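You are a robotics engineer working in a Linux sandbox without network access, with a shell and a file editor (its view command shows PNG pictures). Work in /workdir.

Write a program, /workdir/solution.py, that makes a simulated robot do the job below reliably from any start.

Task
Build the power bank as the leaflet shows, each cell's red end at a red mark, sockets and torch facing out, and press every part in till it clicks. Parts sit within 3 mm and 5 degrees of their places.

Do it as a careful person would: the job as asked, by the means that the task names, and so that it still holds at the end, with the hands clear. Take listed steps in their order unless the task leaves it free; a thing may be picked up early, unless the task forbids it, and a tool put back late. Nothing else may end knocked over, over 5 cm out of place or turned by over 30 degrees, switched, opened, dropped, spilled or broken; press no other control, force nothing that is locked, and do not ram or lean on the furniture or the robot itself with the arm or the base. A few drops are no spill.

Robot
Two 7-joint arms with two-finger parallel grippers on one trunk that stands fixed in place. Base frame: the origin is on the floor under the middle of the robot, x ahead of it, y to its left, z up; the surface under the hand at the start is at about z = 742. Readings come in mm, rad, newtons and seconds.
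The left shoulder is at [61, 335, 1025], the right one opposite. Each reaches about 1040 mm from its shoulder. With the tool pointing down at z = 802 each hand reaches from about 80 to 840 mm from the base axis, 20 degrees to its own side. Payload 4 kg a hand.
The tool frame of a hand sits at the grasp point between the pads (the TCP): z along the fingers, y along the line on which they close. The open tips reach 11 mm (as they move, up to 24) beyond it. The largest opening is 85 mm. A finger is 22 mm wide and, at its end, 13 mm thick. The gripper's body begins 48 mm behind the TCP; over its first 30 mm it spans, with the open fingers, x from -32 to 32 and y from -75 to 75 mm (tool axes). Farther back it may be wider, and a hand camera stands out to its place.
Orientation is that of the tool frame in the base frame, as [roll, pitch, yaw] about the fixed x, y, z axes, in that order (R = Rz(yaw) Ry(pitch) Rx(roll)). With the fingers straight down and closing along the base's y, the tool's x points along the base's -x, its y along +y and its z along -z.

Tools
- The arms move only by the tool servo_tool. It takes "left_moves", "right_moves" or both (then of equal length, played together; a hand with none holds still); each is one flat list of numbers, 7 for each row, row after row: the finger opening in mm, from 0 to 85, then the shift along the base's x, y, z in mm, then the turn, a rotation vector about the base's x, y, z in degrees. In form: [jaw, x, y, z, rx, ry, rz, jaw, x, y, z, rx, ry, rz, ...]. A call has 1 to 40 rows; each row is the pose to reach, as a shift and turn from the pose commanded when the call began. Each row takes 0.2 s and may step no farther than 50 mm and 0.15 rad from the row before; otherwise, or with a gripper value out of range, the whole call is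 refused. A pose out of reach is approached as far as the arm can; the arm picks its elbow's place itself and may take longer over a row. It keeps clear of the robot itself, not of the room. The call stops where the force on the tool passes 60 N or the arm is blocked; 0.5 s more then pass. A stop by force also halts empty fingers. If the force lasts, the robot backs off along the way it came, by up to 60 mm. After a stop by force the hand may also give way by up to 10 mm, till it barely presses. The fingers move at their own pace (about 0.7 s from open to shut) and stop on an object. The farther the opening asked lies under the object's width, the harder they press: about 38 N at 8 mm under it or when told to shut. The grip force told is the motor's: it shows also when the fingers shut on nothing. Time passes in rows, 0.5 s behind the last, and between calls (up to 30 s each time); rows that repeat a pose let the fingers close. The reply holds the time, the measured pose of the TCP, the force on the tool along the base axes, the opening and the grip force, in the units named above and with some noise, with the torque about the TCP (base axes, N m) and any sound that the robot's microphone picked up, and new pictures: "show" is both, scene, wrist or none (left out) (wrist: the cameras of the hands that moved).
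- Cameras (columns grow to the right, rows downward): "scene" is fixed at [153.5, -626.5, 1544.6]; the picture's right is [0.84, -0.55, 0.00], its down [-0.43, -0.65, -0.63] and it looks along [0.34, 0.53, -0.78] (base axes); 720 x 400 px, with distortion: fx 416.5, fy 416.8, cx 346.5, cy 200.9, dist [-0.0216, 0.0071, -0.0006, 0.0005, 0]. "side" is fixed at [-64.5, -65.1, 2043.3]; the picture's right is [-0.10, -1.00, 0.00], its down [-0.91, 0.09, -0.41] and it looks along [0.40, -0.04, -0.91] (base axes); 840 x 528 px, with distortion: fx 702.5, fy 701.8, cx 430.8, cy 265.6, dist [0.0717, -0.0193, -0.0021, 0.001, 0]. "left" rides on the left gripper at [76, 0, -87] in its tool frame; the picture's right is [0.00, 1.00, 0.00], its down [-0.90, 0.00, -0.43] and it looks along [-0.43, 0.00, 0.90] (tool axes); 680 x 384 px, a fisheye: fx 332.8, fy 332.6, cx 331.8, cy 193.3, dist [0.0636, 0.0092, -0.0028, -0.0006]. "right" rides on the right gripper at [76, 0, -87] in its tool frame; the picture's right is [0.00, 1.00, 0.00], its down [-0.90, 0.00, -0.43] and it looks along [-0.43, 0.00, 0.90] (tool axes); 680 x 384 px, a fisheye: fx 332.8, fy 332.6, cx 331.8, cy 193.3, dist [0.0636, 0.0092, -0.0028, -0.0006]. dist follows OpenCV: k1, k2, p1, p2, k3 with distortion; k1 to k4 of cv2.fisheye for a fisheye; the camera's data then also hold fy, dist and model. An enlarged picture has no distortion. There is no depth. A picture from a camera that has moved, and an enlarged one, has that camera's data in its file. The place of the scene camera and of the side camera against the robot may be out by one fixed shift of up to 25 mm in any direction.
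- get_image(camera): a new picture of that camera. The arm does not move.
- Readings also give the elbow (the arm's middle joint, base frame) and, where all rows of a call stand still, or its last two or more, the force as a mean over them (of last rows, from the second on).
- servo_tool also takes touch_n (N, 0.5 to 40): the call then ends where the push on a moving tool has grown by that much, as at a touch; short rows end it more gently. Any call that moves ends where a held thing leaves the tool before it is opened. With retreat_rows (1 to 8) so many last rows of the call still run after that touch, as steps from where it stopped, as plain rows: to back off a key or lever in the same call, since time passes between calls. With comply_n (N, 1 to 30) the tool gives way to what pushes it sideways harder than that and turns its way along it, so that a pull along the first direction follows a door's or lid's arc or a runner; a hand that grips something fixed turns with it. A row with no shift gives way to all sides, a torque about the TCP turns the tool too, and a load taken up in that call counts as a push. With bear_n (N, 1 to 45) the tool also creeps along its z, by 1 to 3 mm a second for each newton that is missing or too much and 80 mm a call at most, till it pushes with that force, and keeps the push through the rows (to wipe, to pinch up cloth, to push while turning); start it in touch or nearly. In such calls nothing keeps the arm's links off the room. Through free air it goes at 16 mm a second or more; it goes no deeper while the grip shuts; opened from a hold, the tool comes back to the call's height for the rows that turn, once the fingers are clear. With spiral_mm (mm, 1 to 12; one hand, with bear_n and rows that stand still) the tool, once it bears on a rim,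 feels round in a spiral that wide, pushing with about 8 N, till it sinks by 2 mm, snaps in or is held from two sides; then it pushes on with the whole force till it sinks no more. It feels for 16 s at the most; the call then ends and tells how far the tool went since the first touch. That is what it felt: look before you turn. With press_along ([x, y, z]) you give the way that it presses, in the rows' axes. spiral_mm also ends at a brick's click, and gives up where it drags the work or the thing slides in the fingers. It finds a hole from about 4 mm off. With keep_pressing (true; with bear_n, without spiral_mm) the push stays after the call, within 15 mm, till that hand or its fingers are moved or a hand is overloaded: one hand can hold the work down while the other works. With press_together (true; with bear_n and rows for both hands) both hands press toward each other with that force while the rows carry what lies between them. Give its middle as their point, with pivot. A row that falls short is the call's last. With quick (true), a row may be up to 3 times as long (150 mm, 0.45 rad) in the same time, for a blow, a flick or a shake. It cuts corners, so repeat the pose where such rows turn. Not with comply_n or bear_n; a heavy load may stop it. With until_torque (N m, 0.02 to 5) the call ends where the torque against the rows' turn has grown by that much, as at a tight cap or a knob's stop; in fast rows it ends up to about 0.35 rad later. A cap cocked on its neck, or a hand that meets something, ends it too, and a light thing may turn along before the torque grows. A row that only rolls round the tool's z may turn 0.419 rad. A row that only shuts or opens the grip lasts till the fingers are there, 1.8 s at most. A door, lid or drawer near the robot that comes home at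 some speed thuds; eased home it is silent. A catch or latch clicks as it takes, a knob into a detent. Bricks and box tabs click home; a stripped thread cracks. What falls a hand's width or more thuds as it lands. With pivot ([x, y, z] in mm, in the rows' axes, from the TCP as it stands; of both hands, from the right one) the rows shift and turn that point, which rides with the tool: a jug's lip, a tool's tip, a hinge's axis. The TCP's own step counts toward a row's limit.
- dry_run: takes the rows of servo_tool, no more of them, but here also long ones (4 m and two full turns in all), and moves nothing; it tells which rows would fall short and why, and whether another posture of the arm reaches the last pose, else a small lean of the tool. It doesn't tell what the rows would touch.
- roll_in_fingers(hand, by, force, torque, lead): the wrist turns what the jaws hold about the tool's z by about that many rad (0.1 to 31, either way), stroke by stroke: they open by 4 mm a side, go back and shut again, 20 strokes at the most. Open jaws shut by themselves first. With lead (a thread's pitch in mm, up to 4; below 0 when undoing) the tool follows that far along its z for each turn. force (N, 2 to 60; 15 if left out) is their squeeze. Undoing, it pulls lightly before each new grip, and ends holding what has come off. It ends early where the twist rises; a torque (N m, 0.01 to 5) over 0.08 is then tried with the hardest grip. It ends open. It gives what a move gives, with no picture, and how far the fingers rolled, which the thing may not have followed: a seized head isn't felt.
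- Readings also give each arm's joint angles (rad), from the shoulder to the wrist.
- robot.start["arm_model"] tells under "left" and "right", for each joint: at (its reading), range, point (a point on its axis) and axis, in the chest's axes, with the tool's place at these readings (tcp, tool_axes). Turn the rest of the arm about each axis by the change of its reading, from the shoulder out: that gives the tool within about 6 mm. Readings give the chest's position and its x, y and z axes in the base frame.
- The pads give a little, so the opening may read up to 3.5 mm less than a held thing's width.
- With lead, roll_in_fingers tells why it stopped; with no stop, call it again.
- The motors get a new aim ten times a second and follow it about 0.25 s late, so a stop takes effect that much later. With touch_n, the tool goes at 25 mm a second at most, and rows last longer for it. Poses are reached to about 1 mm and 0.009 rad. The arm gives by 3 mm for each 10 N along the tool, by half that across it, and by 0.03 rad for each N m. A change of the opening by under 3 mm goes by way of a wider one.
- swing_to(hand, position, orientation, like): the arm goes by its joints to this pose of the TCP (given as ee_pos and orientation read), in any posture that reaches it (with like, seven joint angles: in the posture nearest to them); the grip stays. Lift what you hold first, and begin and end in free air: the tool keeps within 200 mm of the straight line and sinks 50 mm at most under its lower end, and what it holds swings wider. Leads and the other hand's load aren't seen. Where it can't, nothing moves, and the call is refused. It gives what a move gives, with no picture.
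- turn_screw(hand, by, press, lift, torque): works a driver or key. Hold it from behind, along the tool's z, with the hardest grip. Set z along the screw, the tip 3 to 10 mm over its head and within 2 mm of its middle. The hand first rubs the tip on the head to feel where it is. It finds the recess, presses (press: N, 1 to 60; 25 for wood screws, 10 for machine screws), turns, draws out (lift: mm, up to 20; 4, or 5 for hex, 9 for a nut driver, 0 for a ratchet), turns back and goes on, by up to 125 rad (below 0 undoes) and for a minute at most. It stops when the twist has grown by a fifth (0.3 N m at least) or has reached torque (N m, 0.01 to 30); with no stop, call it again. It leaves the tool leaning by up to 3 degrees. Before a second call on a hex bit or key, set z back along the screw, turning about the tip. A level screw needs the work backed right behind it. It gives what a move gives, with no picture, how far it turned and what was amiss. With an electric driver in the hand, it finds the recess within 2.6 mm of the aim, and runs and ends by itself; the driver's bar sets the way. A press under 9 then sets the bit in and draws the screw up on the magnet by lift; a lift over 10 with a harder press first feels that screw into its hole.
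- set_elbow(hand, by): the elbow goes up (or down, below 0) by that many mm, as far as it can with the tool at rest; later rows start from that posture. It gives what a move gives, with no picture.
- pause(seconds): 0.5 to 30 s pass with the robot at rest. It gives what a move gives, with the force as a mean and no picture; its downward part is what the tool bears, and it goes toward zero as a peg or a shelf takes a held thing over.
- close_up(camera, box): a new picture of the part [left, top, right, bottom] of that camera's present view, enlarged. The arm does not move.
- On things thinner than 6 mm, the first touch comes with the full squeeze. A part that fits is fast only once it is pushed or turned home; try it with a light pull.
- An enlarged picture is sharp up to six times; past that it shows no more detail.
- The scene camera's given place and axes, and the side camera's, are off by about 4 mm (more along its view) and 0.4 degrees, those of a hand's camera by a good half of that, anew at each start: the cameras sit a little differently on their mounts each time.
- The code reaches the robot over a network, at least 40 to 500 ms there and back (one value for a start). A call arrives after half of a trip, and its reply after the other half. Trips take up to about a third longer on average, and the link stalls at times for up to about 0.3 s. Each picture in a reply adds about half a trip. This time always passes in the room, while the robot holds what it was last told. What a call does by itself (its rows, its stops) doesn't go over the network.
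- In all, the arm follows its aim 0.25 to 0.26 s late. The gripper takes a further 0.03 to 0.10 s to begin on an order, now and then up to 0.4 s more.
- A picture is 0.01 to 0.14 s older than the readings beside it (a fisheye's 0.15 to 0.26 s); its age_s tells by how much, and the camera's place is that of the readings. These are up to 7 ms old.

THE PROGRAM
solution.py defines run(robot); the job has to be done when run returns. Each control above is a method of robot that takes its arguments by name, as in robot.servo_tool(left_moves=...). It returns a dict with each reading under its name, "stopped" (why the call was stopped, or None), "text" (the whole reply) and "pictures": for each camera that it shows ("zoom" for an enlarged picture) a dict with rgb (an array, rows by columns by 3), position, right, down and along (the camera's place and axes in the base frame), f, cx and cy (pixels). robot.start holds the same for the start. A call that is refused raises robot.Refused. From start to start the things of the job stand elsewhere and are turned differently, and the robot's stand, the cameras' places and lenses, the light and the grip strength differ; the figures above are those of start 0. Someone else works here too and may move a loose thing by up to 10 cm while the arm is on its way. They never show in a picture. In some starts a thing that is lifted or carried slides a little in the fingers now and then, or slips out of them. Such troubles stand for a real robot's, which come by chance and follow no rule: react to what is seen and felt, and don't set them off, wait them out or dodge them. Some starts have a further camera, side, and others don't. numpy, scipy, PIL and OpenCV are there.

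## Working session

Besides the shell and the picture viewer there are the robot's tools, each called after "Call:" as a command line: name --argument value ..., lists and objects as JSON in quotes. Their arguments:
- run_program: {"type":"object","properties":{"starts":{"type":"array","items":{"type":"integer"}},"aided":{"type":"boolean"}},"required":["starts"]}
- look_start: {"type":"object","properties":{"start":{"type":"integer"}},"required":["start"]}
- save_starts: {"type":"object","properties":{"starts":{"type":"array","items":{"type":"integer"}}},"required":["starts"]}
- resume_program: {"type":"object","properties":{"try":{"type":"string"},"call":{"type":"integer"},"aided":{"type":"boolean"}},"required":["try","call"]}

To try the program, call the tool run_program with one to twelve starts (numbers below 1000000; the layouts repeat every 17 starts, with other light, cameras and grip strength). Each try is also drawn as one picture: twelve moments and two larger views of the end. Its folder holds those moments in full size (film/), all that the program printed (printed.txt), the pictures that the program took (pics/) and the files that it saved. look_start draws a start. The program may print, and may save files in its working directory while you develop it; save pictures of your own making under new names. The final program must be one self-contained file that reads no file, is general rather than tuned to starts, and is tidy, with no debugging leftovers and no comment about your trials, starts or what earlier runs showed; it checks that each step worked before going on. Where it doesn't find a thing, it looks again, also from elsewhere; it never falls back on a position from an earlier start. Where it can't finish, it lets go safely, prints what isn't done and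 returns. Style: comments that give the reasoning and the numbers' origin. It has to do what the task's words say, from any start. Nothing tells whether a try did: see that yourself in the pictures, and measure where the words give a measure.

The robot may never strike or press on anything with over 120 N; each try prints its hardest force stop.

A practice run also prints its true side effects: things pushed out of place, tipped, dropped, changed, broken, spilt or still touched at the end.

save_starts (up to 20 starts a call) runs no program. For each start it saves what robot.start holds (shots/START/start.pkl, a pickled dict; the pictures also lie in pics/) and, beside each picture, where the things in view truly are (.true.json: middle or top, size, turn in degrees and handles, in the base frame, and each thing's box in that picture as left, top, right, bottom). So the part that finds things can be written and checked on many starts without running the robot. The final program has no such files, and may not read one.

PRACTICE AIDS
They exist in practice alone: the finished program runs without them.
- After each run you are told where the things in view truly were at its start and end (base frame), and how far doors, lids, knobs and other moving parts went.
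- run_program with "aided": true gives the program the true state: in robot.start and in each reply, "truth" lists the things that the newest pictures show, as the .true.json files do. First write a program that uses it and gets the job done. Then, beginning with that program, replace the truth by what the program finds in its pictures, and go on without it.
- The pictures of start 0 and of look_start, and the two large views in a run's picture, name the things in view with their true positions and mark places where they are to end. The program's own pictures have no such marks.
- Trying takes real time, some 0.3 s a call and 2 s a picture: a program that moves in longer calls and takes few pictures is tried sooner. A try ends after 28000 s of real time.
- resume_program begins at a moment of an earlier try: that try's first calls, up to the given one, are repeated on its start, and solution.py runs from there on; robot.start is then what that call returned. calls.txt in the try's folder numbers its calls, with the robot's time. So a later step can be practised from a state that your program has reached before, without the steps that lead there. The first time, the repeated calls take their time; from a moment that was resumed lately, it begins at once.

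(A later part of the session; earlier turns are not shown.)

View /workdir/tmp/last.png

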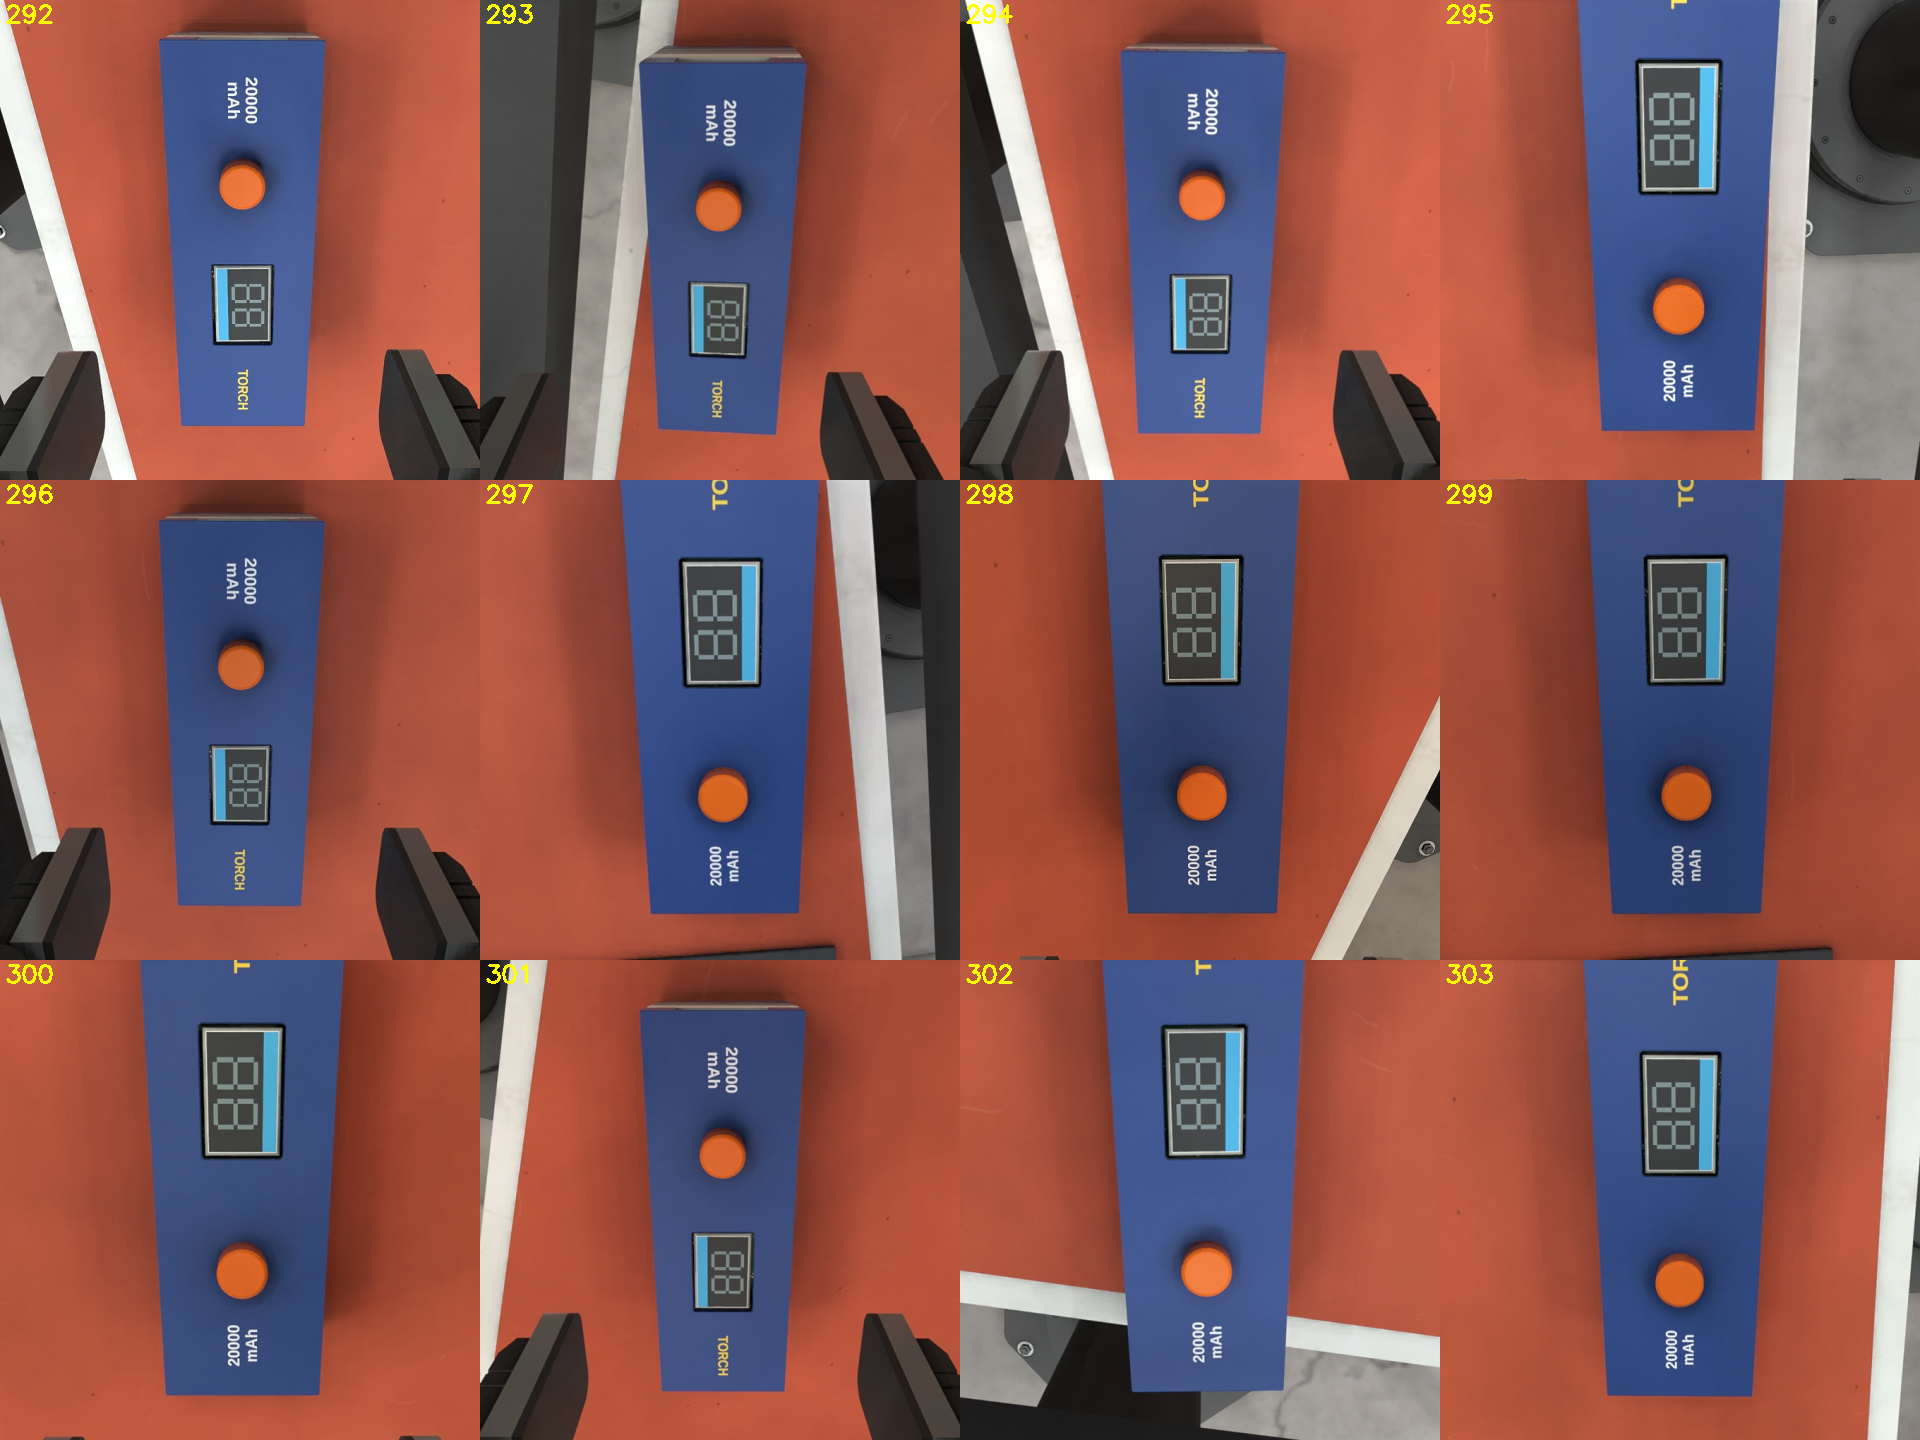

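View /workdir/tmp/end.png

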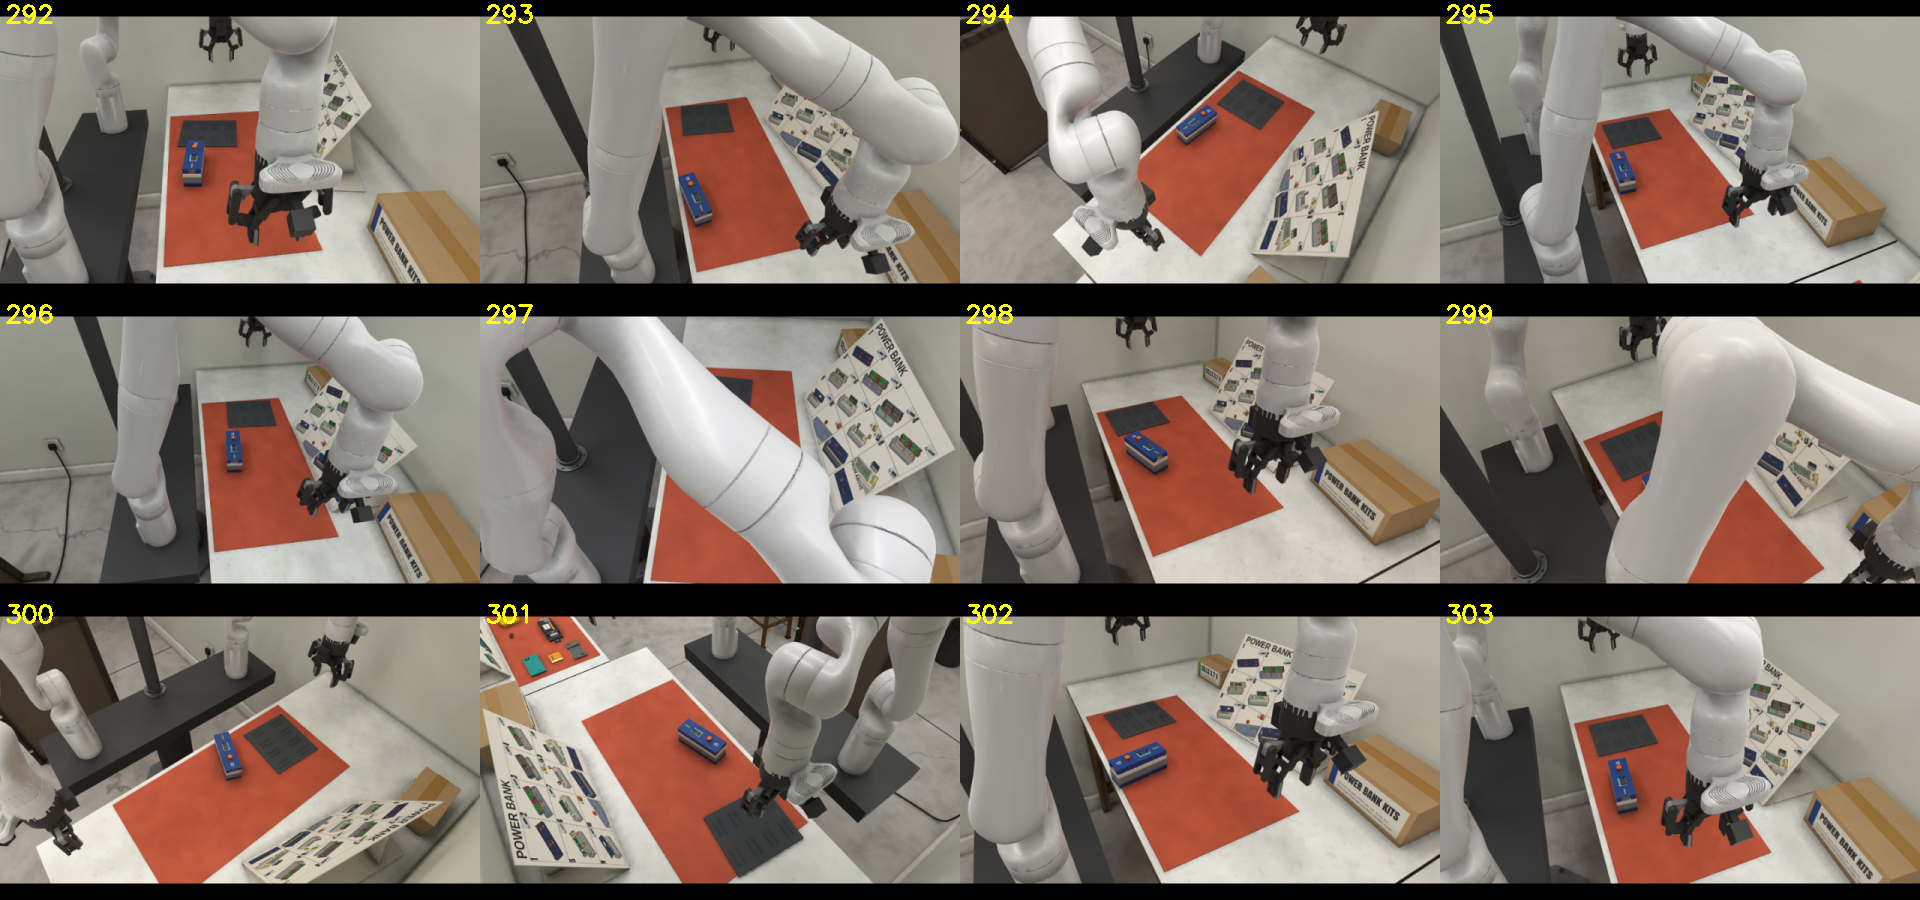

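```bash
cd /workdir && python -m py_compile solution.py && echo compiles; grep -n "^import\|^from" solution.py; echo ---; grep -n -i "truth\|open(\|imread\|imwrite\|np.load\|pickle\|debug\|TODO\b.*#\|trial\|earlier run\|start [0-9]" solution.py | head; echo ---; grep -n "print(" solution.py; cmp solution.py runs/044_start303/solution.py && echo "same file as tried"
```

```text
compiles
10:import collections
11:import functools
12:import itertools
14:import cv2
15:import numpy as np
16:from scipy.spatial.transform import Rotation
---
---
1353:                    print('Again, as', trouble)
1755:                    print('Again, as', trouble)
1770:                print('Again, as', trouble)
1778:        print(f'All parts are in, but {job.given_up} did not stay fast.' if job.given_up
1781:        print(f'Stopped, as {cause}. Not put in:', ', '.join(kind for kind, _ in job.table.todo))
same file as tried
```

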